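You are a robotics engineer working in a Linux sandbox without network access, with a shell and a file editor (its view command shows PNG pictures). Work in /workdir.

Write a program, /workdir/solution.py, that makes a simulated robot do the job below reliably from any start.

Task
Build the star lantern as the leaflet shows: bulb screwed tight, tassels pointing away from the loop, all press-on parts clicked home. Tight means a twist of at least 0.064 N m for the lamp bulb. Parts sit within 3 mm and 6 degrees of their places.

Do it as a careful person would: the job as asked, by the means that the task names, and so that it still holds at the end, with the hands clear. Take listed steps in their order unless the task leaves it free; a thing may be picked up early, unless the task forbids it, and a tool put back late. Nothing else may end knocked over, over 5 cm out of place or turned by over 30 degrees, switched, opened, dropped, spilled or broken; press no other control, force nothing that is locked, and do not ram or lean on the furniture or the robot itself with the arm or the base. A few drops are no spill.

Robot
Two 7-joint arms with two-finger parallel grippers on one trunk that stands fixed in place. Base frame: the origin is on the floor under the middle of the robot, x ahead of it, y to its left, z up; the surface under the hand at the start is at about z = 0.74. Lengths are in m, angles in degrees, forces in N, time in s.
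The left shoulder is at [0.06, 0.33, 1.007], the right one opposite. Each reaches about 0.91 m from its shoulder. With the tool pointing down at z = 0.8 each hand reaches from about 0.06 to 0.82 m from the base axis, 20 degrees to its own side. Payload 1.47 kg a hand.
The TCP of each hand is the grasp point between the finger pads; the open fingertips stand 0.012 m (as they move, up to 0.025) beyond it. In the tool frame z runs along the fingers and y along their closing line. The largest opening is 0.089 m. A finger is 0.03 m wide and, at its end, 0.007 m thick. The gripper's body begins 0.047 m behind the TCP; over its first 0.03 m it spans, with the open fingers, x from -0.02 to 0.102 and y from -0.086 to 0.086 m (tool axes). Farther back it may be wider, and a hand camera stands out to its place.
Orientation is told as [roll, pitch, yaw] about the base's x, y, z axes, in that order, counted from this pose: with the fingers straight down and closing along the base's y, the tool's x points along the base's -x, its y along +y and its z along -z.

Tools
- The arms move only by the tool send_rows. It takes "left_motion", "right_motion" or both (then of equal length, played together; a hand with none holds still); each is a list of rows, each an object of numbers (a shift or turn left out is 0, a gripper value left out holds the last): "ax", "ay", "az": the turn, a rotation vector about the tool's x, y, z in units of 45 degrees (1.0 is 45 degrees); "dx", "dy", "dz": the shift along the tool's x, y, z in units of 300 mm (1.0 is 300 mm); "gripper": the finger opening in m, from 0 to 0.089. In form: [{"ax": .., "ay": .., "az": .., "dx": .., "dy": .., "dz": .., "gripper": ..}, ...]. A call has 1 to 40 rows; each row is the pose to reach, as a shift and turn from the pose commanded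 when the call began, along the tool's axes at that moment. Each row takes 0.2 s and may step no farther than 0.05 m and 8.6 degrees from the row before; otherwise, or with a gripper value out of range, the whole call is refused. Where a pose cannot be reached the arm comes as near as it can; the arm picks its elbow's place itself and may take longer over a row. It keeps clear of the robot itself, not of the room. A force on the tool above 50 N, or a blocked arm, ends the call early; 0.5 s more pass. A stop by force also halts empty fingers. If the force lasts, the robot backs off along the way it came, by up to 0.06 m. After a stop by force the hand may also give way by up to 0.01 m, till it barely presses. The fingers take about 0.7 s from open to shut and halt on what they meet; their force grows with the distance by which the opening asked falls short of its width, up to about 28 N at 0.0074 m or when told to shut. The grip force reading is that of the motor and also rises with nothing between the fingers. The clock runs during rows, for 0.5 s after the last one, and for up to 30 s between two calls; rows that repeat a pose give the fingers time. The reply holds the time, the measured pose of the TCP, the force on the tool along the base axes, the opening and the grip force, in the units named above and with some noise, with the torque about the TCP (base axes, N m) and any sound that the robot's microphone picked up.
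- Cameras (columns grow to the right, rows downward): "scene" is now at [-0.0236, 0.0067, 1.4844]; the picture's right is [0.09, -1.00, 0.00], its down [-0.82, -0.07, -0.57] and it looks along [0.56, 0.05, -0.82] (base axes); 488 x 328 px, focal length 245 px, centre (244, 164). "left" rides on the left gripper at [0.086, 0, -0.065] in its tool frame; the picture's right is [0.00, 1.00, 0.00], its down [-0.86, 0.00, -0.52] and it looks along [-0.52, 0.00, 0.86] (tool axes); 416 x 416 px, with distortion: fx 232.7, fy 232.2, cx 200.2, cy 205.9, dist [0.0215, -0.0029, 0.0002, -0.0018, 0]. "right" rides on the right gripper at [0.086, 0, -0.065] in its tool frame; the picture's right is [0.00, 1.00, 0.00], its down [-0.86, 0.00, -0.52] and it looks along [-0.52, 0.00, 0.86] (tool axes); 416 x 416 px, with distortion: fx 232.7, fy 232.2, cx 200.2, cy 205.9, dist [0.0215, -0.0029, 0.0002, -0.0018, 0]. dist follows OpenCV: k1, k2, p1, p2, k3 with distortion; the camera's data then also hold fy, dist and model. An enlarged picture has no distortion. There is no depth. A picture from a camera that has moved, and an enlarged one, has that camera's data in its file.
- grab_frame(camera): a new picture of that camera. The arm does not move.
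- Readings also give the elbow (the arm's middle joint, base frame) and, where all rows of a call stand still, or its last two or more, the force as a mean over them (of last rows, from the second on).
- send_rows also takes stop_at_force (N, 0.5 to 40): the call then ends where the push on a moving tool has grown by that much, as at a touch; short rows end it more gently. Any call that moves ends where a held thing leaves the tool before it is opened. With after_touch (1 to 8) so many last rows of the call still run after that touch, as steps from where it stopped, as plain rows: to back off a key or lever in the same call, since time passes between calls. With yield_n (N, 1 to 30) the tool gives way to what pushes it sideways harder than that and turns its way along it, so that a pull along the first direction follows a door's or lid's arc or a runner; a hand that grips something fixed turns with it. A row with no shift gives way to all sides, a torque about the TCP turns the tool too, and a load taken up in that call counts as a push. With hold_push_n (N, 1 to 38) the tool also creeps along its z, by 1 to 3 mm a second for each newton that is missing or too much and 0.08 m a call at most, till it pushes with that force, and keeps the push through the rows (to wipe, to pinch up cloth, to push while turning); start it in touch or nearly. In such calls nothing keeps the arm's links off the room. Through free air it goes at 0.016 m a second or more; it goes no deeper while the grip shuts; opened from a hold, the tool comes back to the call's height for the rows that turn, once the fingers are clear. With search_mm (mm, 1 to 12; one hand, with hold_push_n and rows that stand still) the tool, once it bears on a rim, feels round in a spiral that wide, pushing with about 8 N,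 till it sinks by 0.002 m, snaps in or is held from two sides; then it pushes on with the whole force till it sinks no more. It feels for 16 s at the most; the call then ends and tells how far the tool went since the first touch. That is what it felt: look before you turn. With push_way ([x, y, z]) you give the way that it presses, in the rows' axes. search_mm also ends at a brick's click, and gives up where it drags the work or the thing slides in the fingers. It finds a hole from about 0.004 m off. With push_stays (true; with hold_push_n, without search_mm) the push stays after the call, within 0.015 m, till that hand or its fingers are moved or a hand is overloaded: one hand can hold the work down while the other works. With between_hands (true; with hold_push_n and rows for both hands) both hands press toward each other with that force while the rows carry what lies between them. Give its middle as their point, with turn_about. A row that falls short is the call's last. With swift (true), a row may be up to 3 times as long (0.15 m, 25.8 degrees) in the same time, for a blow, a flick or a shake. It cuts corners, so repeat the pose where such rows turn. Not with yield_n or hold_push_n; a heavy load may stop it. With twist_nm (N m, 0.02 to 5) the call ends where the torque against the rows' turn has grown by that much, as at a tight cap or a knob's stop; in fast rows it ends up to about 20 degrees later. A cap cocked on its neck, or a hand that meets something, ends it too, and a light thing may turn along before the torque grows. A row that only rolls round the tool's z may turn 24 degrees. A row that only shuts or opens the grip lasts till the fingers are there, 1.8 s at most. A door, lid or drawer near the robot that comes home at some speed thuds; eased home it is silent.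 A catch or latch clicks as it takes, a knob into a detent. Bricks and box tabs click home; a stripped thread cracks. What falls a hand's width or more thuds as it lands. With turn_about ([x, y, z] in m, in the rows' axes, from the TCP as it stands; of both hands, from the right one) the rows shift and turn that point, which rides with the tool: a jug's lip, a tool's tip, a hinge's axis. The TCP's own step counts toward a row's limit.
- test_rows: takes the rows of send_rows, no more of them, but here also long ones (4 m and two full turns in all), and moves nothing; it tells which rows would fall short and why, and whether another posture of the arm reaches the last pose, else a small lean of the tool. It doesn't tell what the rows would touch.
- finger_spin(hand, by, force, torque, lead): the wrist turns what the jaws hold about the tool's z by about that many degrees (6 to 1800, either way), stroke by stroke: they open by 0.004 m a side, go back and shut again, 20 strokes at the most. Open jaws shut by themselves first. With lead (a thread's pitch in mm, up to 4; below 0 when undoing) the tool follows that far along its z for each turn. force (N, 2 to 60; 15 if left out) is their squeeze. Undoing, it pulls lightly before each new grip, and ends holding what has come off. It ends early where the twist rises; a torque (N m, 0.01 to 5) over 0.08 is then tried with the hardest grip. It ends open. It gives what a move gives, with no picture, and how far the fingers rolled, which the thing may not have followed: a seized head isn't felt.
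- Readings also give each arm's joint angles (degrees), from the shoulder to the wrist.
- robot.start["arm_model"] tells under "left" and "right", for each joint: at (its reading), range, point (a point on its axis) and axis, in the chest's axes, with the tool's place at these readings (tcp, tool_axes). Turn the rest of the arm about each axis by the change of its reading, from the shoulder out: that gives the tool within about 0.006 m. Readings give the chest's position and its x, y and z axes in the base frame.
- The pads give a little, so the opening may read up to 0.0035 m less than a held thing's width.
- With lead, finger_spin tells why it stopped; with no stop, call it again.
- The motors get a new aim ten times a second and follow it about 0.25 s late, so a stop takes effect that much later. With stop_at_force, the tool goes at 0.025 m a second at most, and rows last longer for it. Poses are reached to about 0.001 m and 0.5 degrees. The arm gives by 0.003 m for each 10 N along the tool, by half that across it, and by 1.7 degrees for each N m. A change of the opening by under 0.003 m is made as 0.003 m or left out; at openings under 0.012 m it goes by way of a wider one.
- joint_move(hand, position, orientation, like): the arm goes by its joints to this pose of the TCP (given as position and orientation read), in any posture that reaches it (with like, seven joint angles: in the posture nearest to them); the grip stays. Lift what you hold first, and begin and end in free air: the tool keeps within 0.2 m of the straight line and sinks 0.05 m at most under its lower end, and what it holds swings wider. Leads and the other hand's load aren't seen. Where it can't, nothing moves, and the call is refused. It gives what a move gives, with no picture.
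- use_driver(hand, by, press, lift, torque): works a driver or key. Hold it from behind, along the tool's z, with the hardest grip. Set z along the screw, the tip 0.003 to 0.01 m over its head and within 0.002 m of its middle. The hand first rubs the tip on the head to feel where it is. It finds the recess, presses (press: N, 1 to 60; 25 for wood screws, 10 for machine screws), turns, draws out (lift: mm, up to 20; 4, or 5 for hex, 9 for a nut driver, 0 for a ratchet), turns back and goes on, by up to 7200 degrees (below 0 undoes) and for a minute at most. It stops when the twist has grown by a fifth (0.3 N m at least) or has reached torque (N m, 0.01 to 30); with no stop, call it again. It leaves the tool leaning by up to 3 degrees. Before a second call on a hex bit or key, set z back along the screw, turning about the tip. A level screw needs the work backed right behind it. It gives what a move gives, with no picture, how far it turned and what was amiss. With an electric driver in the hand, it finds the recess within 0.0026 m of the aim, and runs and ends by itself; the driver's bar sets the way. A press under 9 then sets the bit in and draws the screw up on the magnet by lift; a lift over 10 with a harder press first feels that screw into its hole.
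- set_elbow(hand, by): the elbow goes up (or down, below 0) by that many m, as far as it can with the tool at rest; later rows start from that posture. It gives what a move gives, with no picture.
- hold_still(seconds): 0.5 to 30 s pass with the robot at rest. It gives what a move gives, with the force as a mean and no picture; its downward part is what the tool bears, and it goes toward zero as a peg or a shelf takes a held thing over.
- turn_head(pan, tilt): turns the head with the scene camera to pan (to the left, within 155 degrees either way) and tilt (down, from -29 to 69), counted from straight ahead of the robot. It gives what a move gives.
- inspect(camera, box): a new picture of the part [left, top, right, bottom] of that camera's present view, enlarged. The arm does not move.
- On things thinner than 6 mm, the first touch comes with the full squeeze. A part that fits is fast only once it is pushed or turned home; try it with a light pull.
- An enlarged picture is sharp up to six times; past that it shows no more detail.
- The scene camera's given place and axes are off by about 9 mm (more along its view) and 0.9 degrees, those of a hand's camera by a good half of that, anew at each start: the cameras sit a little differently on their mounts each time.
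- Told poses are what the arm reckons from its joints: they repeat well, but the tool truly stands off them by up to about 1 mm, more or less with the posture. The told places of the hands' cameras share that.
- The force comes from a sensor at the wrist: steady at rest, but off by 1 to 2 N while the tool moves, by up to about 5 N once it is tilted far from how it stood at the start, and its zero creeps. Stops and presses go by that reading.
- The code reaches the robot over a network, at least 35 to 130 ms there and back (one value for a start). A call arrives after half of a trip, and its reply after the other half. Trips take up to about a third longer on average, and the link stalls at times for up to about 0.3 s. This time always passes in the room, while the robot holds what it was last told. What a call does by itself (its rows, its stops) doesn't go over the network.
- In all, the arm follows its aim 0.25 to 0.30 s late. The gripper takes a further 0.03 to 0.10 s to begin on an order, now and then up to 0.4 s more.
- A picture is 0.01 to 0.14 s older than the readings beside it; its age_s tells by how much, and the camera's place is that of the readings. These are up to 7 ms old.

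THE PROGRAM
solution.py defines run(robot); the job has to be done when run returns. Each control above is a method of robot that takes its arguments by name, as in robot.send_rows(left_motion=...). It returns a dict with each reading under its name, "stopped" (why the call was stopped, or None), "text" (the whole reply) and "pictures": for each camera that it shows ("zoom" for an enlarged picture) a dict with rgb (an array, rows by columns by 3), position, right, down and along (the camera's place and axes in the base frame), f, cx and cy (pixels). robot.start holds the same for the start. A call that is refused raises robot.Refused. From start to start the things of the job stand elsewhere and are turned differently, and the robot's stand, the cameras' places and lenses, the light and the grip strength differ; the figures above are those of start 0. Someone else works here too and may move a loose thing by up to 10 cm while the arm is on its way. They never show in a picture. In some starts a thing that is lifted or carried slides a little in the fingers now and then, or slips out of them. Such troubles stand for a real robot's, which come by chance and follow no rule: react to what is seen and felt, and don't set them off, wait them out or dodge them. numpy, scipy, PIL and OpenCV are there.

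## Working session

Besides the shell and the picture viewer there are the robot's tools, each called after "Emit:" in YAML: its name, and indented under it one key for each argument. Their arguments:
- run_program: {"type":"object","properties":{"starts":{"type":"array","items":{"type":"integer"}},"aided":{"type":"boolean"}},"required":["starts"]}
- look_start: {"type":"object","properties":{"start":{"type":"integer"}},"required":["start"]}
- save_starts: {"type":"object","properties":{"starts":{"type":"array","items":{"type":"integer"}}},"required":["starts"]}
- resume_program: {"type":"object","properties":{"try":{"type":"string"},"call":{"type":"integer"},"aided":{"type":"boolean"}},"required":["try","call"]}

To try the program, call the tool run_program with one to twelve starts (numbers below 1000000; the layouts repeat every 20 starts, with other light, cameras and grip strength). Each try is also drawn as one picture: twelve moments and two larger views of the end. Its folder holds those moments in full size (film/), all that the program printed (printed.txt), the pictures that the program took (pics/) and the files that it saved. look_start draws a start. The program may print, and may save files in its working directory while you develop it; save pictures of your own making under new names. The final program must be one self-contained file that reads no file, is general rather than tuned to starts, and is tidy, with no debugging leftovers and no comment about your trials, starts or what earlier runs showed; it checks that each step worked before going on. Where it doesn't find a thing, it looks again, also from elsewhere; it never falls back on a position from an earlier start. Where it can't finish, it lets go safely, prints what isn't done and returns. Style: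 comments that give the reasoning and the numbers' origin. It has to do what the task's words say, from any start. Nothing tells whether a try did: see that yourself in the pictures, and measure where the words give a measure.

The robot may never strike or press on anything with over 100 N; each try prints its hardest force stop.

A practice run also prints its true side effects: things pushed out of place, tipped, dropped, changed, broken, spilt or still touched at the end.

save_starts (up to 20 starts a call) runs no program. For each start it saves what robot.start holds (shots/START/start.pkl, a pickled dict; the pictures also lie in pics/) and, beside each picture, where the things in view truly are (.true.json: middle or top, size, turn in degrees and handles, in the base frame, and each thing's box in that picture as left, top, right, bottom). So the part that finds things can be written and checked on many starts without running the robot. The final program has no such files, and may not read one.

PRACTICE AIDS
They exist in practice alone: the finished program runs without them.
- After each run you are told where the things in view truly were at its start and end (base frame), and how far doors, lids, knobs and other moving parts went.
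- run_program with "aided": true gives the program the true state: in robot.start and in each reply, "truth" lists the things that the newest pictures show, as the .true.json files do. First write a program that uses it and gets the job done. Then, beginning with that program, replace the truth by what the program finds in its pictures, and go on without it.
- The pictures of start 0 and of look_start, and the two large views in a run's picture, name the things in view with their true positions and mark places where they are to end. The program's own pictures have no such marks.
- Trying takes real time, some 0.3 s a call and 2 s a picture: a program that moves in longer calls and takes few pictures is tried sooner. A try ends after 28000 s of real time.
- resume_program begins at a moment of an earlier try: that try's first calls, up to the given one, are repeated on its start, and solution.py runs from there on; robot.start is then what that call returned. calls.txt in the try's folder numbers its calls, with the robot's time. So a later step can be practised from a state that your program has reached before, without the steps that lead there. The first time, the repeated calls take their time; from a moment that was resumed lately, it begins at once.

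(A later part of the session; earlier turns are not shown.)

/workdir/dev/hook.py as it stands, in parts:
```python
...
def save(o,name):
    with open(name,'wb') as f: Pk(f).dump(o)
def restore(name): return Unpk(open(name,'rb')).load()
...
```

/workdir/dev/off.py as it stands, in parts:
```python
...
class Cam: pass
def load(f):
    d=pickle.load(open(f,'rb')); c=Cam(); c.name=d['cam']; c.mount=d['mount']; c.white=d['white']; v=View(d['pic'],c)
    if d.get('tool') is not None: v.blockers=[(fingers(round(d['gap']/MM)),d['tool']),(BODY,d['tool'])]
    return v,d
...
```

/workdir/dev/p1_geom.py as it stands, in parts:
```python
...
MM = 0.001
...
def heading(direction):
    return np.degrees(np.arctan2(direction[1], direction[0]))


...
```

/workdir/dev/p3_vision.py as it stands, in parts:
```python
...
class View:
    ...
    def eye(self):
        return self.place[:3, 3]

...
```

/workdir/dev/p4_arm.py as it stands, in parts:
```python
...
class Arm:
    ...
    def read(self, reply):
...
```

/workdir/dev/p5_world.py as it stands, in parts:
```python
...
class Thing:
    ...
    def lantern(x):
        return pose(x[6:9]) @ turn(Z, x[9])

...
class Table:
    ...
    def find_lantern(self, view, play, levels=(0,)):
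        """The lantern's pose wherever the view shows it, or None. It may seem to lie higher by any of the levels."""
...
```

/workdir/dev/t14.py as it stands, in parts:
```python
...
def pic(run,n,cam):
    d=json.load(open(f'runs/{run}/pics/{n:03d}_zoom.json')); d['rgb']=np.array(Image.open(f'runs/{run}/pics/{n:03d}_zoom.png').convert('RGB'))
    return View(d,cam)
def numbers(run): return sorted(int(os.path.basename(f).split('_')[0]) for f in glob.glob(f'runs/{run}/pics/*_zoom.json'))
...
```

Emit:
run_program:
  starts: [15,16,17,18,19]

```text
start 15: the program ran to its end; ended at 1142 s after 616 calls; force stops 0; side effects: none; picture: runs/045_start15/film.png
truly, at the start (base frame, m): lantern back middle [0.529, 0.0, 0.766], turned -90.0 degrees; star slat middle [0.552, 0.19, 0.748], turned 3.0 degrees; star slat middle [0.455, 0.244, 0.757], turned -4.0 degrees; star slat middle [0.482, 0.299, 0.757], turned 0.0 degrees; star slat middle [0.479, 0.359, 0.757], turned 0.0 degrees; star slat middle [0.434, 0.445, 0.748], turned 12.0 degrees; spacer bead middle [0.505, -0.391, 0.749], turned -66.0 degrees; rosette middle [0.456, -0.304, 0.748], turned -22.0 degrees; rosette middle [0.307, -0.466, 0.748], turned 110.0 degrees; rosette middle [0.678, -0.464, 0.748], turned 22.0 degrees; rosette middle [0.555, -0.318, 0.748], turned 83.0 degrees; rosette middle [0.39, -0.39, 0.748], turned 18.0 degrees; lamp bulb middle [0.376, -0.313, 0.752], turned -120.0 degrees; lamp shade middle [0.777, -0.314, 0.764], turned 95.0 degrees; centre star middle [0.63, -0.214, 0.747], turned 96.0 degrees; tassel middle [0.478, -0.465, 0.749], turned -103.0 degrees
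truly, at the end (base frame, m): lantern back middle [0.528, 0.0, 0.766], turned -90.0 degrees; star slat middle [0.486, 0.023, 0.771], turned 53.0 degrees; star slat middle [0.528, 0.037, 0.753], turned -18.0 degrees; star slat middle [0.485, -0.022, 0.759], turned -54.0 degrees; star slat middle [0.555, -0.001, 0.765], turned -91.0 degrees; star slat middle [0.528, -0.037, 0.777], turned 17.0 degrees; spacer bead middle [0.641, -0.001, 0.765], turned -140.0 degrees; rosette middle [0.642, -0.001, 0.789], turned -60.0 degrees; rosette middle [0.415, -0.073, 0.789], turned 119.0 degrees; rosette middle [0.556, 0.118, 0.783], turned 60.0 degrees; rosette middle [0.416, 0.074, 0.77], turned 90.0 degrees; rosette middle [0.555, -0.119, 0.777], turned 90.0 degrees; lamp bulb middle [0.517, 0.0, 0.774], turned -84.0 degrees; lamp shade middle [0.517, 0.0, 0.782], turned 36.0 degrees; centre star middle [0.515, -0.001, 0.812], turned 125.0 degrees; tassel middle [0.354, -0.029, 0.753], turned -91.0 degrees
shade: the shade has to be laid down anew first
slat 4: the slat has to be laid down anew first
slat 5: the slat has to be laid down anew first
tassel 2: the tassel slipped out of the fingers
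The lantern is built.

start 16: the program ran to its end; ended at 2325 s after 1182 calls; force stops 0; side effects: none; picture: runs/045_start16/film.png
truly, at the start (base frame, m): lantern back middle [0.529, -0.009, 0.766], turned 0.0 degrees; star slat middle [0.511, 0.214, 0.757], turned -4.0 degrees; star slat middle [0.517, 0.277, 0.757], turned -3.0 degrees; star slat middle [0.487, 0.315, 0.757], turned 0.0 degrees; star slat middle [0.515, 0.357, 0.757], turned 2.0 degrees; star slat middle [0.524, 0.409, 0.757], turned 4.0 degrees; spacer bead middle [0.34, -0.081, 0.751], turned -107.0 degrees; rosette middle [0.631, -0.249, 0.748], turned 123.0 degrees; rosette middle [0.557, -0.277, 0.748], turned -70.0 degrees; rosette middle [0.514, -0.396, 0.748], turned 171.0 degrees; rosette middle [0.328, -0.15, 0.75], turned -58.0 degrees; rosette middle [0.315, -0.473, 0.748], turned -64.0 degrees; lamp bulb middle [0.633, -0.198, 0.752], turned -58.0 degrees; lamp shade middle [0.485, -0.459, 0.764], turned -8.0 degrees; centre star middle [0.6, -0.469, 0.747], turned -159.0 degrees; tassel middle [0.486, -0.245, 0.749], turned -164.0 degrees
truly, at the end (base frame, m): lantern back middle [0.539, -0.012, 0.766], turned 3.0 degrees; star slat middle [0.502, -0.012, 0.753], turned -105.0 degrees; star slat middle [0.564, -0.052, 0.759], turned -141.0 degrees; star slat middle [0.538, 0.016, 0.765], turned 3.0 degrees; star slat middle [0.519, -0.055, 0.771], turned -33.0 degrees; star slat middle [0.576, -0.01, 0.777], turned 110.0 degrees; spacer bead middle [0.534, 0.102, 0.765], turned 161.0 degrees; rosette middle [0.471, -0.127, 0.77], turned 123.0 degrees; rosette middle [0.657, 0.021, 0.777], turned -116.0 degrees; rosette middle [0.419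, 0.01, 0.783], turned -178.0 degrees; rosette middle [0.534, 0.102, 0.789], turned -117.0 degrees; rosette middle [0.618, -0.12, 0.789], turned 33.0 degrees; lamp bulb middle [0.54, -0.023, 0.774], turned -65.0 degrees; lamp shade middle [0.54, -0.023, 0.782], turned -73.0 degrees; centre star middle [0.542, -0.022, 0.812], turned -69.0 degrees; tassel middle [0.517, -0.187, 0.753], turned 2.0 degrees
tassel 2: the tassel 2 did not snap home
tassel 2: the tassel 2 did not snap home
tassel 2: no way to the place of the tassel 2
tassel 2: the tassel 2 did not snap home
tassel 2: the tassel 2 did not snap home
tassel 2: the tassel 2 did not snap home
tassel 2: the tassel 2 did not snap home
tassel 2: the tassel 2 did not snap home
tassel 2: the tassel 2 did not snap home
tassel 2: the tassel 2 did not snap home
tassel 2: the tassel 2 is not seen in its place
tassel 2: the tassel 2 is not seen in its place
tassel 2: the tassel 2 is not seen in its place
tassel 2: the tassel has to be laid down anew first
tassel 2: no way to the place of the tassel 2
Not done: tassel 2

start 17: the program ran to its end; ended at 921 s after 501 calls; force stops 0; side effects: none; picture: runs/045_start17/film.png
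truly, at the start (base frame, m): lantern back middle [0.479, 0.1, 0.766], turned -90.0 degrees; star slat middle [0.39, 0.31, 0.757], turned 8.0 degrees; star slat middle [0.428, 0.368, 0.757], turned 0.0 degrees; star slat middle [0.437, 0.415, 0.757], turned 0.0 degrees; star slat middle [0.433, 0.463, 0.757], turned -1.0 degrees; star slat middle [0.463, 0.544, 0.751], turned 13.0 degrees; spacer bead middle [0.265, -0.307, 0.749], turned 1.0 degrees; rosette middle [0.621, -0.137, 0.748], turned -27.0 degrees; rosette middle [0.417, -0.081, 0.748], turned 31.0 degrees; rosette middle [0.488, -0.319, 0.748], turned 65.0 degrees; rosette middle [0.278, -0.394, 0.748], turned -136.0 degrees; rosette middle [0.397, -0.327, 0.748], turned -49.0 degrees; lamp bulb middle [0.321, -0.339, 0.752], turned -3.0 degrees; lamp shade middle [0.438, -0.227, 0.764], turned -6.0 degrees; centre star middle [0.286, -0.124, 0.747], turned 114.0 degrees; tassel middle [0.35, -0.236, 0.749], turned -27.0 degrees
truly, at the end (base frame, m): lantern back middle [0.478, 0.1, 0.766], turned -90.0 degrees; star slat middle [0.48, 0.136, 0.753], turned -18.0 degrees; star slat middle [0.437, 0.077, 0.759], turned -54.0 degrees; star slat middle [0.506, 0.099, 0.765], turned -90.0 degrees; star slat middle [0.437, 0.122, 0.771], turned -126.0 degrees; star slat middle [0.479, 0.062, 0.777], turned 18.0 degrees; rosette middle [0.367, 0.174, 0.77], turned 29.0 degrees; rosette middle [0.592, 0.099, 0.789], turned 119.0 degrees; rosette middle [0.506, -0.019, 0.777], turned 90.0 degrees; rosette middle [0.366, 0.027, 0.789], turned -151.0 degrees; rosette middle [0.506, 0.218, 0.783], turned -90.0 degrees; lamp shade middle [0.467, 0.1, 0.782], turned 165.0 degrees; centre star middle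 [0.468, 0.097, 0.812], turned -162.0 degrees; tassel middle [0.305, 0.13, 0.753], turned -90.0 degrees; tassel middle [0.304, 0.071, 0.753], turned -91.0 degrees
bulb: the bulb has to be laid down anew first
bulb: the bulb has to be laid down anew first
The lantern is built.

start 18: the program ran to its end; ended at 2196 s after 920 calls; force stops 0; side effects: none; picture: runs/045_start18/film.png
truly, at the start (base frame, m): lantern back middle [0.57, 0.09, 0.766], turned -178.0 degrees; star slat middle [0.586, 0.286, 0.757], turned 2.0 degrees; star slat middle [0.591, 0.329, 0.757], turned 2.0 degrees; star slat middle [0.587, 0.365, 0.757], turned 0.0 degrees; star slat middle [0.583, 0.41, 0.757], turned 4.0 degrees; star slat middle [0.577, 0.497, 0.743], turned -5.0 degrees; spacer bead middle [0.536, -0.167, 0.749], turned -170.0 degrees; rosette middle [0.738, -0.232, 0.748], turned 136.0 degrees; rosette middle [0.505, -0.22, 0.748], turned 26.0 degrees; rosette middle [0.434, -0.347, 0.748], turned -66.0 degrees; rosette middle [0.64, -0.289, 0.748], turned 116.0 degrees; rosette middle [0.606, -0.153, 0.748], turned -104.0 degrees; lamp bulb middle [0.73, -0.316, 0.752], turned 59.0 degrees; lamp shade middle [0.775, -0.134, 0.765], turned -99.0 degrees; centre star middle [0.604, -0.396, 0.747], turned 75.0 degrees; tassel middle [0.503, -0.307, 0.749], turned 148.0 degrees
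truly, at the end (base frame, m): lantern back middle [0.569, 0.092, 0.766], turned 168.0 degrees; star slat middle [0.605, 0.083, 0.753], turned 60.0 degrees; star slat middle [0.555, 0.138, 0.759], turned -156.0 degrees; star slat middle [0.563, 0.066, 0.765], turned -12.0 degrees; star slat middle [0.6, 0.129, 0.771], turned -48.0 degrees; star slat middle [0.533, 0.098, 0.777], turned -84.0 degrees; spacer bead middle [0.545, -0.019, 0.765], turned -180.0 degrees; rosette middle [0.447, 0.09, 0.777], turned -162.0 degrees; rosette middle [0.664, 0.187, 0.77], turned 138.0 degrees; rosette middle [0.52, 0.217, 0.789], turned -102.0 degrees; rosette middle [0.679, 0.04, 0.783], turned -162.0 degrees; rosette middle [0.545, -0.019, 0.789], turned -102.0 degrees; lamp bulb middle [0.571, 0.103, 0.774], turned 147.0 degrees; lamp shade middle [0.571, 0.103, 0.782], turned -36.0 degrees; centre star middle [0.569, 0.103, 0.812], turned 96.0 degrees; tassel middle [0.629, 0.257, 0.757], turned 175.0 degrees
shade: the shade has to be laid down anew first
tassel 1: the tassel has to be laid down anew first
tassel 1: the tassel 1 did not snap home
tassel 1: the tassel 1 did not snap home
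tassel 1: the tassel 1 is not seen in its place
tassel 1: the tassel has to be laid down anew first
tassel 1: the tassel has to be laid down anew first
tassel 1: the tassel has to be laid down anew first
tassel 1: the tassel has to be laid down anew first
tassel 1: the tassel has to be laid down anew first
tassel 1: the tassel has to be laid down anew first
tassel 1: the tassel has to be laid down anew first
tassel 1: the tassel has to be laid down anew first
tassel 1: the tassel has to be laid down anew first
tassel 1: the fingers missed the tassel
tassel 1: the tassel has to be laid down anew first
Not done: tassel 1, tassel 2

start 19: the program ran to its end; ended at 781 s after 468 calls; force stops 0; side effects: none; picture: runs/045_start19/film.png
truly, at the start (base frame, m): lantern back middle [0.529, 0.0, 0.766], turned -90.0 degrees; star slat middle [0.487, 0.207, 0.757], turned 4.0 degrees; star slat middle [0.525, 0.262, 0.757], turned -4.0 degrees; star slat middle [0.487, 0.315, 0.757], turned 0.0 degrees; star slat middle [0.479, 0.359, 0.757], turned 0.0 degrees; star slat middle [0.586, 0.436, 0.754], turned 13.0 degrees; spacer bead middle [0.674, -0.255, 0.749], turned 4.0 degrees; rosette middle [0.59, -0.324, 0.748], turned -27.0 degrees; rosette middle [0.295, -0.111, 0.749], turned -68.0 degrees; rosette middle [0.53, -0.301, 0.748], turned -154.0 degrees; rosette middle [0.362, -0.221, 0.748], turned 56.0 degrees; rosette middle [0.311, -0.279, 0.748], turned 121.0 degrees; lamp bulb middle [0.476, -0.226, 0.752], turned 144.0 degrees; lamp shade middle [0.734, -0.388, 0.764], turned 81.0 degrees; centre star middle [0.632, -0.472, 0.747], turned 132.0 degrees; tassel middle [0.416, -0.301, 0.749], turned 60.0 degrees
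truly, at the end (base frame, m): lantern back middle [0.529, 0.007, 0.766], turned -90.0 degrees; star slat middle [0.53, 0.044, 0.753], turned -18.0 degrees; star slat middle [0.487, -0.016, 0.759], turned -54.0 degrees; star slat middle [0.556, 0.007, 0.765], turned -90.0 degrees; star slat middle [0.487, 0.029, 0.771], turned -126.0 degrees; star slat middle [0.531, -0.03, 0.777], turned -162.0 degrees; spacer bead middle [0.643, 0.007, 0.765], turned 41.0 degrees; rosette middle [0.556, 0.126, 0.783], turned 60.0 degrees; rosette middle [0.643, 0.007, 0.789], turned -179.0 degrees; rosette middle [0.557, -0.112, 0.777], turned -119.0 degrees; rosette middle [0.416, 0.08, 0.77], turned 30.0 degrees; rosette middle [0.417, -0.067, 0.789], turned -180.0 degrees; lamp bulb middle [0.518, 0.007, 0.774], turned 165.0 degrees; lamp shade middle [0.518, 0.007, 0.782], turned -74.0 degrees; centre star middle [0.519, 0.004, 0.812], turned -162.0 degrees; tassel middle [0.355, 0.036, 0.753], turned -90.0 degrees
bead: the lantern is not where it was
The lantern is built.
```

```bash
cd /workdir; ls runs/045_start16 runs/045_start16/pics | head -30; ls runs/045_start16/pics | wc -l; cat dev/t15.py dev/t14.py; grep -n "" runs/045_start16/calls.txt | sed -n 425,520p | cut -d: -f2 | tr '\n' ';'
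```

```text
runs/045_start16:
calls.txt
film
film.png
pics
printed.txt
solution.py

runs/045_start16/pics:
000_left.json
000_left.png
000_right.json
000_right.png
000_scene.json
000_scene.png
001_zoom.json
001_zoom.png
002_zoom.json
002_zoom.png
003_zoom.json
003_zoom.png
008_zoom.json
008_zoom.png
009_zoom.json
009_zoom.png
010_zoom.json
010_zoom.png
014_zoom.json
014_zoom.png
016_zoom.json
576
# contact sheet of a plain run's pictures: RUN from to [step] [cols] [width]
exec(open('/workdir/dev/off.py').read())
import os
run,a,b=sys.argv[1],int(sys.argv[2]),int(sys.argv[3]); k,cols,w=(list(map(int,sys.argv[4:]))+[1,6,208][len(sys.argv)-4:])
fs=sorted(glob.glob(f'runs/{run}/pics/*_zoom.png'),key=lambda f:int(os.path.basename(f).split('_')[0]))
fs=[f for f in fs if a<=int(os.path.basename(f).split('_')[0])<=b][::k]
sheet([label(cv2.resize(np.array(Image.open(f).convert('RGB')),(w,w),interpolation=cv2.INTER_AREA),os.path.basename(f).split('_')[0]) for f in fs],cols)
print(len(fs))
exec(open('/workdir/dev/off.py').read())
import json,os
def pic(run,n,cam):
    d=json.load(open(f'runs/{run}/pics/{n:03d}_zoom.json')); d['rgb']=np.array(Image.open(f'runs/{run}/pics/{n:03d}_zoom.png').convert('RGB'))
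    return View(d,cam)
def numbers(run): return sorted(int(os.path.basename(f).split('_')[0]) for f in glob.glob(f'runs/{run}/pics/*_zoom.json'))
if __name__=='__main__':
  job=restore('runs/041_start11/job042.pkl'); t=job.table; L=t.lantern
  for run in ('040_start11','041_start11'):
    ns=[n for n in numbers(run) if 10<n<50]
    for n in ns:
        c=Cam(); c.mount=np.eye(4); c.white=np.full(3,200.); v=pic(run,n,c)
        if v.size[0]!=416: continue
        T=t.find_lantern(v,(4,4,8,1,1,2))
        sc=None if T is None else fit([v],PRINT,T,(1,1,1,.2,.2,.2),reach=1*MM)[1]
        print(run,n,v.focal,(v.eye/MM).round(),None if T is None else six(T),sc)
425 743.1 s send_rows;426 743.1 s inspect;427 747.6 s send_rows;428 748.9 s joint_move;429 749.9 s send_rows;430 752.7 s send_rows;431 753.8 s send_rows;432 754.8 s send_rows;433 755.8 s send_rows;434 756.9 s send_rows;435 757.7 s send_rows;436 759.4 s send_rows;437 760.9 s send_rows;438 762.5 s joint_move;439 762.6 s inspect;440 764.5 s send_rows;441 766.0 s send_rows;442 766.1 s inspect;443 768.9 s send_rows;444 771.6 s send_rows;445 772.6 s send_rows;446 774.0 s send_rows;447 779.5 s joint_move;448 779.6 s inspect;449 780.5 s inspect;450 782.3 s send_rows;451 784.0 s send_rows;452 785.4 s send_rows;453 786.4 s joint_move;454 786.5 s inspect;455 787.3 s inspect;456 789.1 s send_rows;457 790.6 s send_rows;458 797.1 s send_rows;459 797.2 s inspect;460 798.9 s send_rows;461 799.9 s send_rows;462 800.9 s send_rows;463 802.0 s send_rows;464 802.8 s send_rows;465 803.8 s send_rows;466 805.5 s send_rows;467 805.6 s inspect;468 810.5 s send_rows;469 811.7 s joint_move;470 812.8 s send_rows;471 815.3 s send_rows;472 816.3 s send_rows;473 817.4 s send_rows;474 818.4 s send_rows;475 819.4 s send_rows;476 820.5 s send_rows;477 821.5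 s send_rows;478 822.5 s send_rows;479 823.5 s send_rows;480 824.6 s send_rows;481 825.6 s send_rows;482 826.6 s send_rows;483 827.7 s send_rows;484 828.7 s send_rows;485 830.3 s send_rows;486 831.8 s send_rows;487 837.0 s joint_move;488 837.0 s inspect;489 840.8 s joint_move;490 840.9 s inspect;491 844.5 s joint_move;492 844.6 s inspect;493 879.5 s joint_move;494 879.6 s inspect;495 883.0 s joint_move;496 883.1 s inspect;497 886.5 s joint_move;498 886.6 s inspect;499 917.9 s send_rows;500 920.0 s joint_move;501 920.1 s inspect;502 922.4 s send_rows;503 923.8 s send_rows;504 923.9 s inspect;505 926.8 s send_rows;506 931.8 s send_rows;507 932.8 s send_rows;508 934.3 s send_rows;509 936.2 s joint_move;510 936.3 s inspect;511 937.0 s inspect;512 939.0 s send_rows;513 940.5 s send_rows;514 941.9 s send_rows;515 942.8 s joint_move;516 943.1 s inspect;517 943.9 s inspect;518 945.4 s joint_move;519 945.5 s inspect;520 946.3 s inspect;
```

View /workdir/runs/045_start16/film.png

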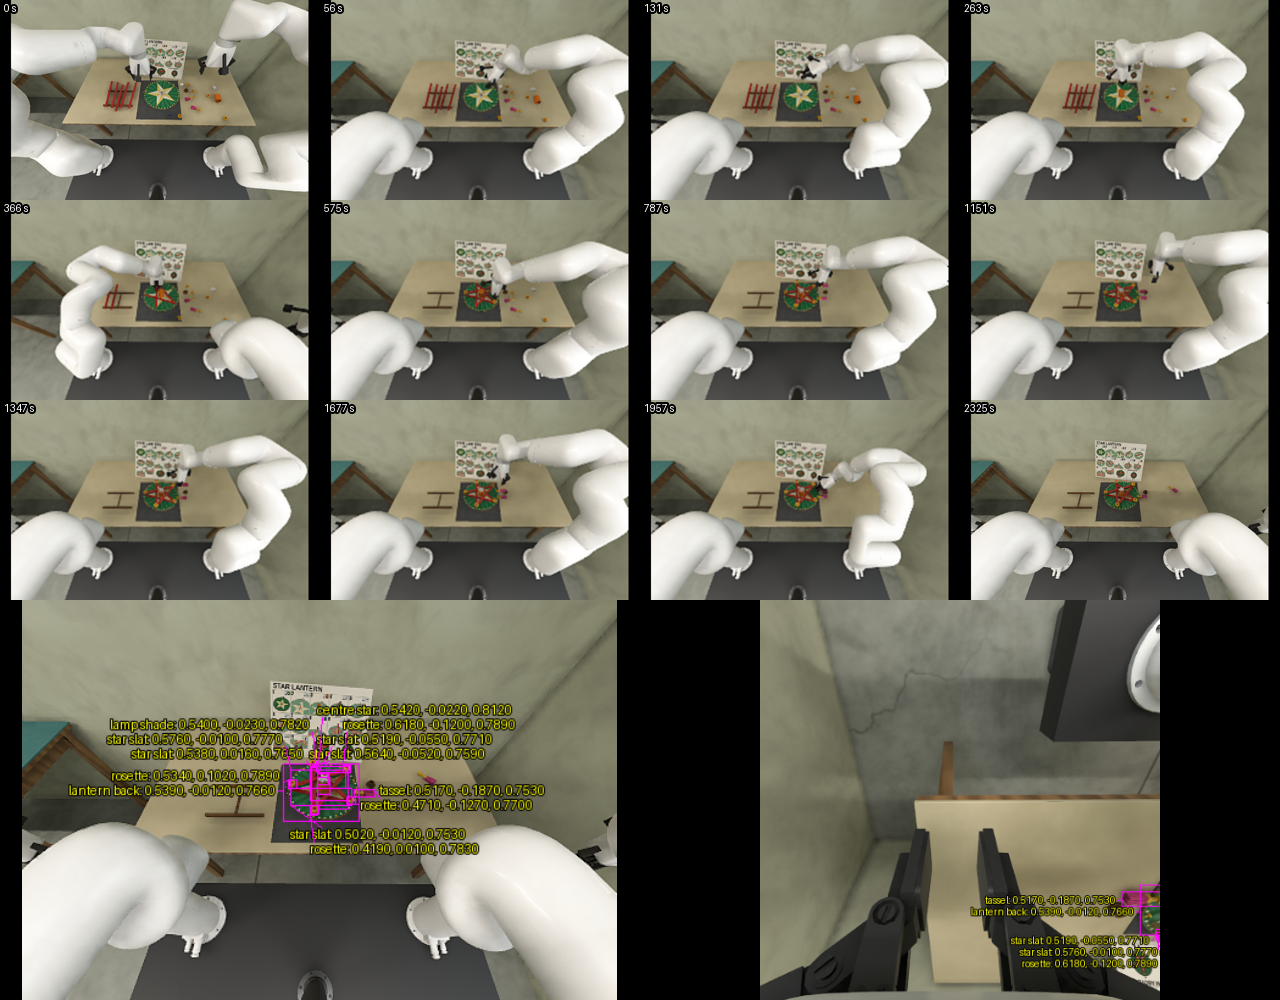

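View /workdir/runs/045_start18/film.png

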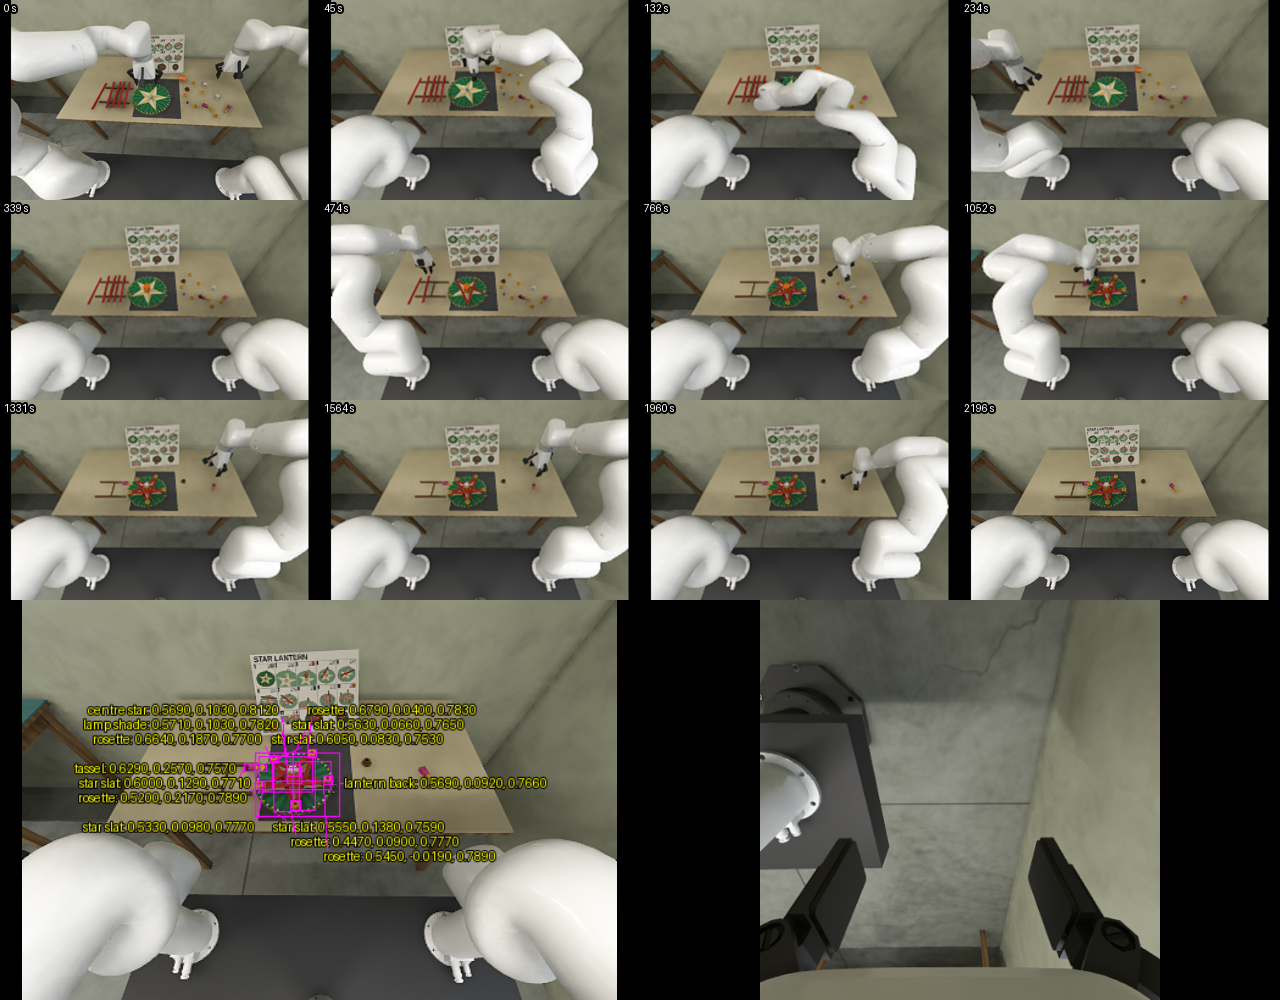

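```bash
cd /workdir && python dev/t15.py 045_start16 447 504 1 5 256 && cp pics/m.png pics/m16.png; grep -c . runs/045_start18/calls.txt; awk '$2>930 && $2<1260 && $4=="inspect"{printf "%s:%s ",$1,$2}' runs/045_start18/calls.txt
```

```text
11
920
470:934.3 476:944.9 477:945.7 480:950.6 489:961.4 510:990.3 512:994.1 514:997.9 516:1020.9 518:1024.5 520:1028.1 523:1045.3 526:1049.0 532:1058.5 533:1059.5 538:1066.0 539:1067.0 542:1071.7 551:1081.9 572:1114.5 574:1118.4 576:1122.2 578:1145.0 580:1148.6 582:1152.2 585:1170.4 588:1174.3 594:1184.2 595:1185.2 600:1191.7 601:1192.6 605:1199.0 614:1210.4 617:1219.6 619:1223.4 621:1227.2 
```

View /workdir/pics/m16.png

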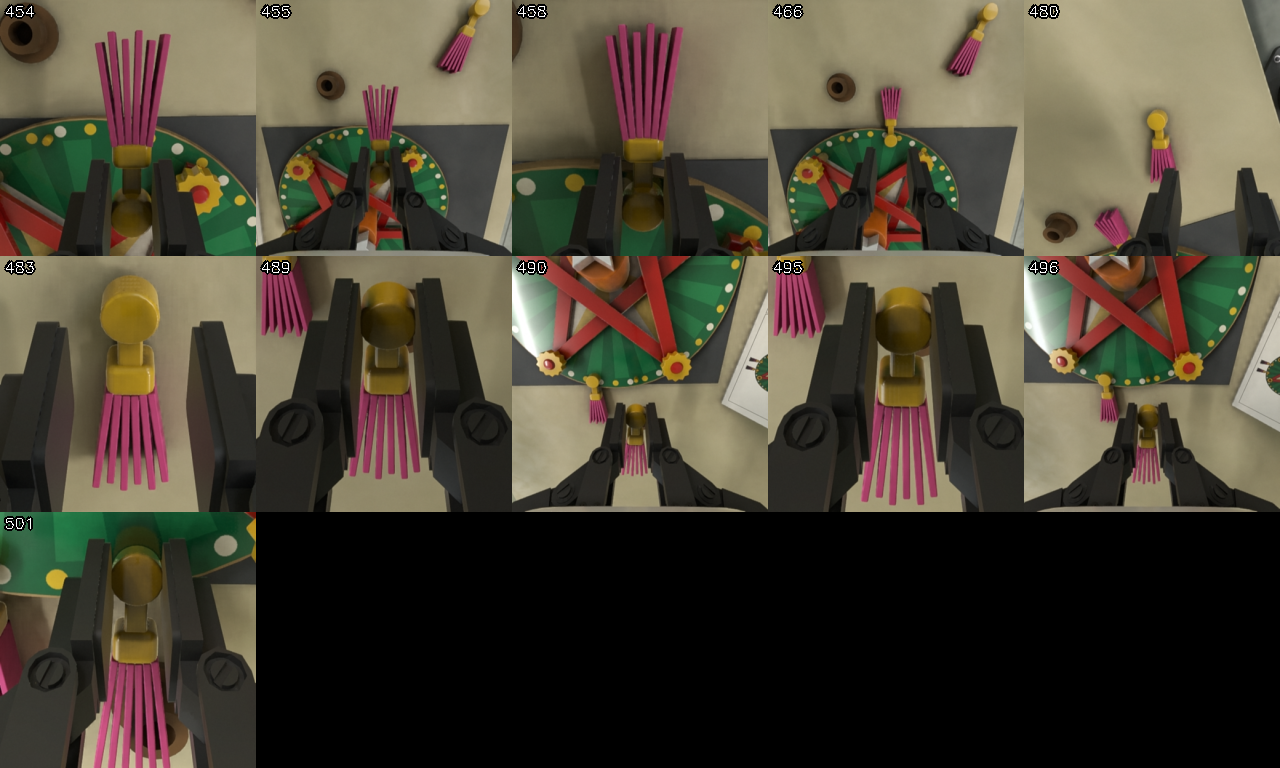

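```bash
cd /workdir && ls runs/045_start18/pics/*_zoom.png | sed 's/.*\///;s/_zoom.png//' | sort -n | awk '$1>520 && $1<720' | tr '\n' ' '; python dev/t15.py 045_start18 545 690 2 6 212
```

```text
521 524 533 554 556 559 561 563 565 568 571 578 579 584 585 588 597 619 621 623 625 627 629 633 636 642 643 648 649 653 662 665 667 669 672 674 676 680 683 696 698 701 703 705 707 710 713 18
```

View /workdir/pics/m.png

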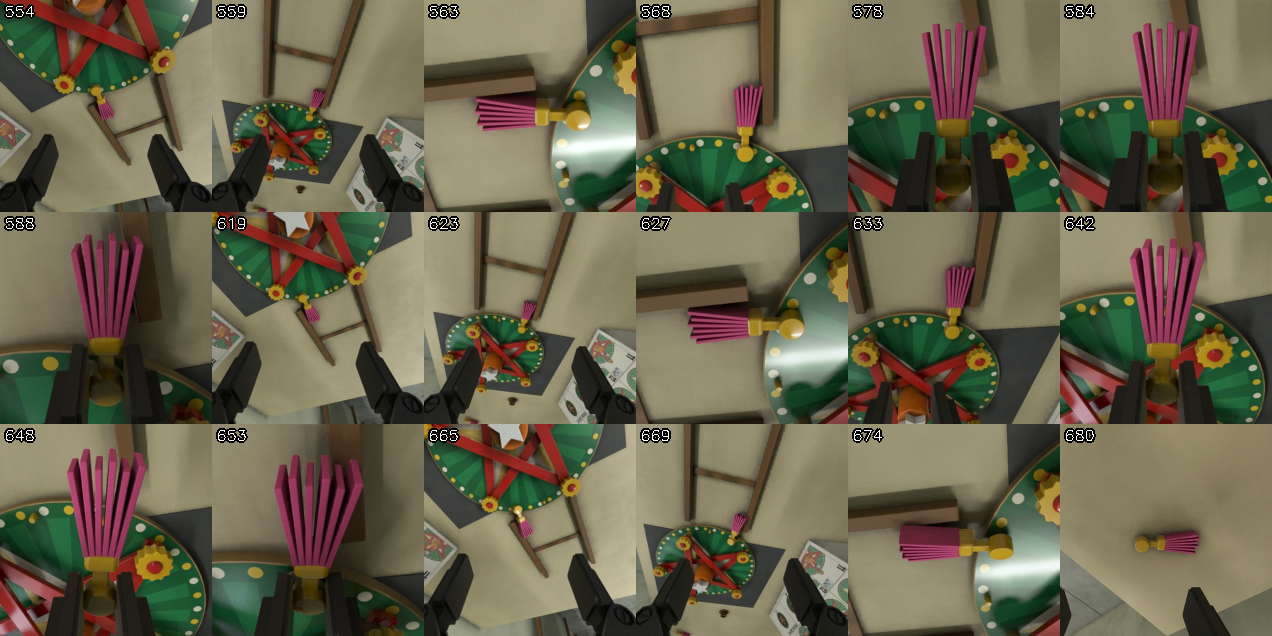

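```bash
cd /workdir; ls shots; python - <<'E'
import json,glob
for s in range(10):
    f=glob.glob(f'/workdir/shots/{s}/pics/*scene*.true.json')
    if not f: continue
    t=json.load(open(f[0])); t=t['things'] if isinstance(t,dict) and 'things' in t else t
    print(s,[(x['name'],x.get('centre'),x.get('yaw'),x.get('size')) for x in t if 'back' in x['name'] or 'leaf' in x['name']])
E
cat > dev/t19.py <<'E'
__name__='x'
exec(open('/workdir/dev/t14.py').read())
job=restore('runs/041_start11/job042.pkl'); t=job.table; t.measured=False
run=sys.argv[1]
for n in [n for n in numbers(run) if int(sys.argv[2])<n<int(sys.argv[3])]:
    c=Cam(); c.mount=np.eye(4); c.white=np.full(3,200.); v=pic(run,n,c)
    if v.size[0]!=416 or v.focal>300: continue
    T=t.find_lantern(v,(4,4,8,1,1,2),np.arange(-14,15,7)*MM)
    if T is not None: print(n,six(T).round(1),round(heading(T[:,0])%72,1))
E
python dev/t19.py 045_start18 30 260; grep -n finger_spin runs/045_start18/calls.txt
```

```text
0
1
2
3
4
5
6
7
8
9
0 [('lantern back', [0.529, 0.1, 0.766], -90.0, [0.292, 0.314, 0.048])]
1 [('lantern back', [0.529, -0.05, 0.766], -90.0, [0.292, 0.314, 0.048])]
2 [('lantern back', [0.479, 0.05, 0.766], -90.0, [0.292, 0.314, 0.048])]
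3 [('lantern back', [0.479, -0.043, 0.766], -167.0, [0.292, 0.314, 0.048])]
4 [('lantern back', [0.482, -0.099, 0.766], -90.0, [0.292, 0.314, 0.048])]
5 [('lantern back', [0.49, 0.001, 0.766], -89.0, [0.292, 0.314, 0.048])]
6 [('lantern back', [0.529, 0.05, 0.766], -90.0, [0.292, 0.314, 0.048])]
7 [('lantern back', [0.579, 0.05, 0.766], -90.0, [0.292, 0.314, 0.048])]
8 [('lantern back', [0.529, 0.05, 0.766], -90.0, [0.292, 0.314, 0.048])]
9 [('lantern back', [0.629, -0.05, 0.766], -90.0, [0.292, 0.314, 0.048])]
32 [573.4 103.7 742.4   0.2   0.  -87.3] 56.7
35 [567.3 103.5 742.7   0.1   0.3 -87.4] 56.6
37 [570.5  98.8 742.1  -0.2   0.3 -87.4] 56.6
40 [570.2 106.  743.1   0.3  -0.  -87.4] 56.6
67 [576.9 100.6 744.8   0.   -0.1 -87.4] 56.6
73 [577.  100.7 744.8   0.   -0.1 -87.4] 56.6
80 [565.6  97.6 747.6   0.4  -0.2 -87.2] 56.9
91 [ 571.8  106.8  747.7   -0.4    0.2 -100.8] 43.2
139 [ 565.6  108.7  745.4    0.2    0.2 -101.2] 42.8
145 [ 564.1  107.6  745.     0.1    0.3 -101.2] 42.8
157 [ 564.   107.4  745.     0.1    0.3 -101.2] 42.8
176 [ 562.4   99.7  748.8    0.2   -0.3 -100.9] 43.1
187 [ 565.9   96.8  746.7    0.4   -0.  -100.7] 43.3
194 [ 561.9  102.8  746.6    0.1   -0.5 -100.8] 43.1
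197 [ 563.4   99.9  748.7    0.1   -0.3 -100.8] 43.2
211 [ 563.7   98.4  747.8    0.4   -0.2 -100.8] 43.2
218 [ 564.   106.5  748.2    0.1   -0.4 -100.7] 43.3
231 [ 561.2  102.1  747.3    0.1   -0.4 -100.8] 43.2
236 [ 561.3  102.1  747.4    0.1   -0.4 -100.7] 43.3
242 [ 565.5  108.7  747.3   -0.4   -0.2 -100.8] 43.2
68:68 172.9 s finger_spin
69:69 200.3 s finger_spin
70:70 212.1 s finger_spin
```

Emit:
save_starts:
  starts: [10,11,12,13,14,15,16,17,18,19]

```text
shots/10: start.pkl, pics/000_scene.true.json, pics/000_right.true.json, pics/000_left.true.json
shots/11: start.pkl, pics/000_scene.true.json, pics/000_right.true.json, pics/000_left.true.json
shots/12: start.pkl, pics/000_scene.true.json, pics/000_right.true.json, pics/000_left.true.json
shots/13: start.pkl, pics/000_scene.true.json, pics/000_right.true.json, pics/000_left.true.json
shots/14: start.pkl, pics/000_scene.true.json, pics/000_right.true.json, pics/000_left.true.json
shots/15: start.pkl, pics/000_scene.true.json, pics/000_right.true.json, pics/000_left.true.json
shots/16: start.pkl, pics/000_scene.true.json, pics/000_right.true.json, pics/000_left.true.json
shots/17: start.pkl, pics/000_scene.true.json, pics/000_right.true.json, pics/000_left.true.json
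shots/18: start.pkl, pics/000_scene.true.json, pics/000_right.true.json, pics/000_left.true.json
shots/19: start.pkl, pics/000_scene.true.json, pics/000_right.true.json, pics/000_left.true.json
```

```bash
cd /workdir && python - <<'E'
import json,glob
for s in range(20):
    out={}
    for f in glob.glob(f'/workdir/shots/{s}/pics/*.true.json'):
        t=json.load(open(f)); t=t['things'] if isinstance(t,dict) and 'things' in t else t
        for x in t:
            if not any(k in x['name'] for k in('slat','rosette','tassel','bead','bulb','shade','centre star')): out[x['name']]=(x.get('centre'),x.get('yaw'))+((x['size'],) if 'back' not in x['name'] else ())
    print(s,out)
E
cat > /tmp/l.py <<'E'
exec(open('/workdir/dev/off.py').read())
for f in sorted(glob.glob('runs/04[1-4]*/job0[34]*.pkl'))+sorted(glob.glob('runs/03[6-9]*/job0[34]*.pkl')):
    try: t=restore(f).table
    except Exception as e: continue
    c=t.lantern[:3,3]; foot=t.leaflet[:len(t.leaflet)//4]+[.008,.008,0]
    print(f,c.round(3),'leaflet min r',norm((foot-c)[:,:2],axis=1).min().round(3),(foot-c)[[0,-1],:2].round(3).tolist(),len(t.clutter))
E
python /tmp/l.py
```

```text
0 {'lantern back': ([0.529, 0.1, 0.766], -90.0)}
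1 {'lantern back': ([0.529, -0.05, 0.766], -90.0)}
2 {'lantern back': ([0.479, 0.05, 0.766], -90.0)}
3 {'lantern back': ([0.479, -0.043, 0.766], -167.0)}
4 {'lantern back': ([0.482, -0.099, 0.766], -90.0)}
5 {'lantern back': ([0.49, 0.001, 0.766], -89.0)}
6 {'lantern back': ([0.529, 0.05, 0.766], -90.0)}
7 {'lantern back': ([0.579, 0.05, 0.766], -90.0)}
8 {'lantern back': ([0.529, 0.05, 0.766], -90.0)}
9 {'lantern back': ([0.629, -0.05, 0.766], -90.0)}
10 {'lantern back': ([0.579, -0.05, 0.766], -90.0)}
11 {'lantern back': ([0.529, 0.05, 0.766], -90.0)}
12 {'lantern back': ([0.579, 0.0, 0.766], -90.0)}
13 {'lantern back': ([0.529, 0.05, 0.766], -90.0)}
14 {'lantern back': ([0.529, 0.15, 0.766], -90.0)}
15 {'lantern back': ([0.529, 0.0, 0.766], -90.0)}
16 {'lantern back': ([0.529, -0.009, 0.766], 0.0)}
17 {'lantern back': ([0.479, 0.1, 0.766], -90.0)}
18 {'lantern back': ([0.57, 0.09, 0.766], -178.0)}
19 {'lantern back': ([0.529, 0.0, 0.766], -90.0)}
runs/041_start11/job042.pkl [0.52 0.05 0.75] leaflet min r 0.214 [[0.41, -0.286], [0.414, 0.198]] 462
runs/043_start11/job038.pkl [0.52 0.05 0.75] leaflet min r 0.214 [[0.41, -0.286], [0.41, 0.198]] 449
runs/043_start33/job038.pkl [0.52 0.05 0.75] leaflet min r 0.226 [[0.389, -0.214], [0.405, 0.278]] 625
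runs/044_start26/job038.pkl [0.52 0.05 0.75] leaflet min r 0.238 [[0.429, -0.308], [0.421, 0.172]] 536
runs/044_start28/job038.pkl [0.52 0.05 0.75] leaflet min r 0.208 [[0.384, -0.244], [0.392, 0.236]] 487
runs/044_start33/job038.pkl [0.52 0.05 0.75] leaflet min r 0.225 [[0.389, -0.214], [0.405, 0.278]] 634
runs/036_start0/job037.pkl [0.52 0.1  0.75] leaflet min r 0.237 [[0.271, -0.16], [0.415, 0.332]] 660
runs/036_start3/job045.pkl [ 0.48 -0.03  0.75] leaflet min r 0.236 [[0.411, -0.234], [0.419, 0.246]] 616
runs/036_start4/job044.pkl [ 0.47 -0.1   0.75] leaflet min r 0.235 [[0.406, -0.354], [0.374, 0.126]] 747
runs/036_start9/job039.pkl [ 0.62 -0.05  0.75] leaflet min r 0.201 [[0.393, -0.119], [0.401, 0.365]] 1678
runs/037_start24/job044.pkl [ 0.47 -0.1   0.75] leaflet min r 0.247 [[0.395, -0.412], [0.335, 0.076]] 811
runs/037_start29/job039.pkl [ 0.62 -0.05  0.75] leaflet min r 0.19 [[0.374, -0.127], [0.394, 0.357]] 1718
runs/037_start3/job045.pkl [ 0.48 -0.03  0.75] leaflet min r 0.235 [[0.411, -0.234], [0.419, 0.246]] 580
runs/037_start5/job039.pkl [0.48 0.   0.75] leaflet min r 0.19 [[0.39, -0.298], [0.398, 0.194]] 587
runs/039_start20/job037.pkl [0.52 0.1  0.75] leaflet min r 0.232 [[0.304, -0.144], [0.416, 0.348]] 578
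runs/039_start23/job045.pkl [ 0.48 -0.03  0.75] leaflet min r 0.233 [[0.418, -0.25], [0.426, 0.234]] 511
runs/039_start25/job039.pkl [ 0.48 -0.    0.75] leaflet min r 0.18 [[0.416, -0.321], [0.4, 0.171]] 558
runs/039_start27/job044.pkl [0.57 0.05 0.75] leaflet min r 0.228 [[0.387, -0.205], [0.411, 0.283]] 943
```

Emit:
look_start:
  start: 18

```text
clock: 0.0
left_position: [0.4523, 0.0997, 1.0215]
left_orientation: [0.0, 0.0, 0.0]
left_wrist_force: [0.0, 0.0, 0.0]
left_torque: [0.0, 0.0, 0.0]
left_finger_gap: 0.0887
left_grip_force: 0.1
left_joint angles: [27.5, -4.5, 2.8, 113.0, 0.2, 71.5, -149.7]
left_elbow: [0.085, 0.3139, 1.3029]
right_position: [0.5525, -0.3475, 0.9973]
right_orientation: [0.1, -0.2, -0.1]
right_wrist_force: [0.0, 0.0, 0.0]
right_torque: [0.0, 0.0, 0.0]
right_finger_gap: 0.0887
right_grip_force: 0.1
right_joint angles: [102.4, -35.9, -86.3, 106.0, -36.6, 79.1, -155.1]
right_elbow: [0.1471, -0.4838, 1.2459]
chest position: [0.0001, -0.0, 1.007]
chest axes: [[1.0, 0.0, 0.0], [0.0, 1.0, 0.0], [0.0, 0.0, 1.0]]
head pan, tilt: [2.3, 52.0]
pictures: runs/047_start18/pics/000_scene.png, runs/047_start18/pics/000_right.png, runs/047_start18/pics/000_left.png
```

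View /workdir/runs/045_start18/pics/008_zoom.png

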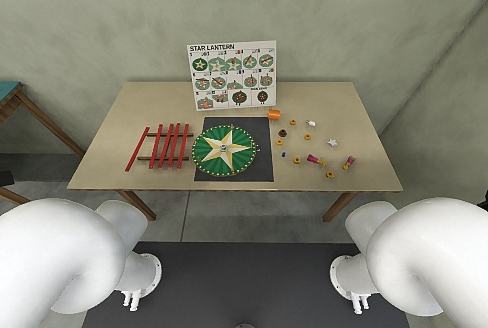

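```bash
cd /workdir && python - <<'E'
from PIL import Image
import glob,os,numpy as np
ims=[]
for r in ('045_start15','045_start16','045_start17','045_start18','045_start19','040_start14'):
    fs=sorted(glob.glob(f'runs/{r}/pics/*_zoom.png'),key=lambda f:int(os.path.basename(f).split('_')[0]))
    fs=[f for f in fs if Image.open(f).size[0]!=416]
    ims.append(Image.open(fs[2]).convert('RGB'))
w,h=ims[0].size; M=Image.new('RGB',(w*3,h*2))
for k,i in enumerate(ims): M.paste(i.resize((w,h)),(k%3*w,k//3*h))
M.save('pics/m.png')
E
```

```text
(no output)
```

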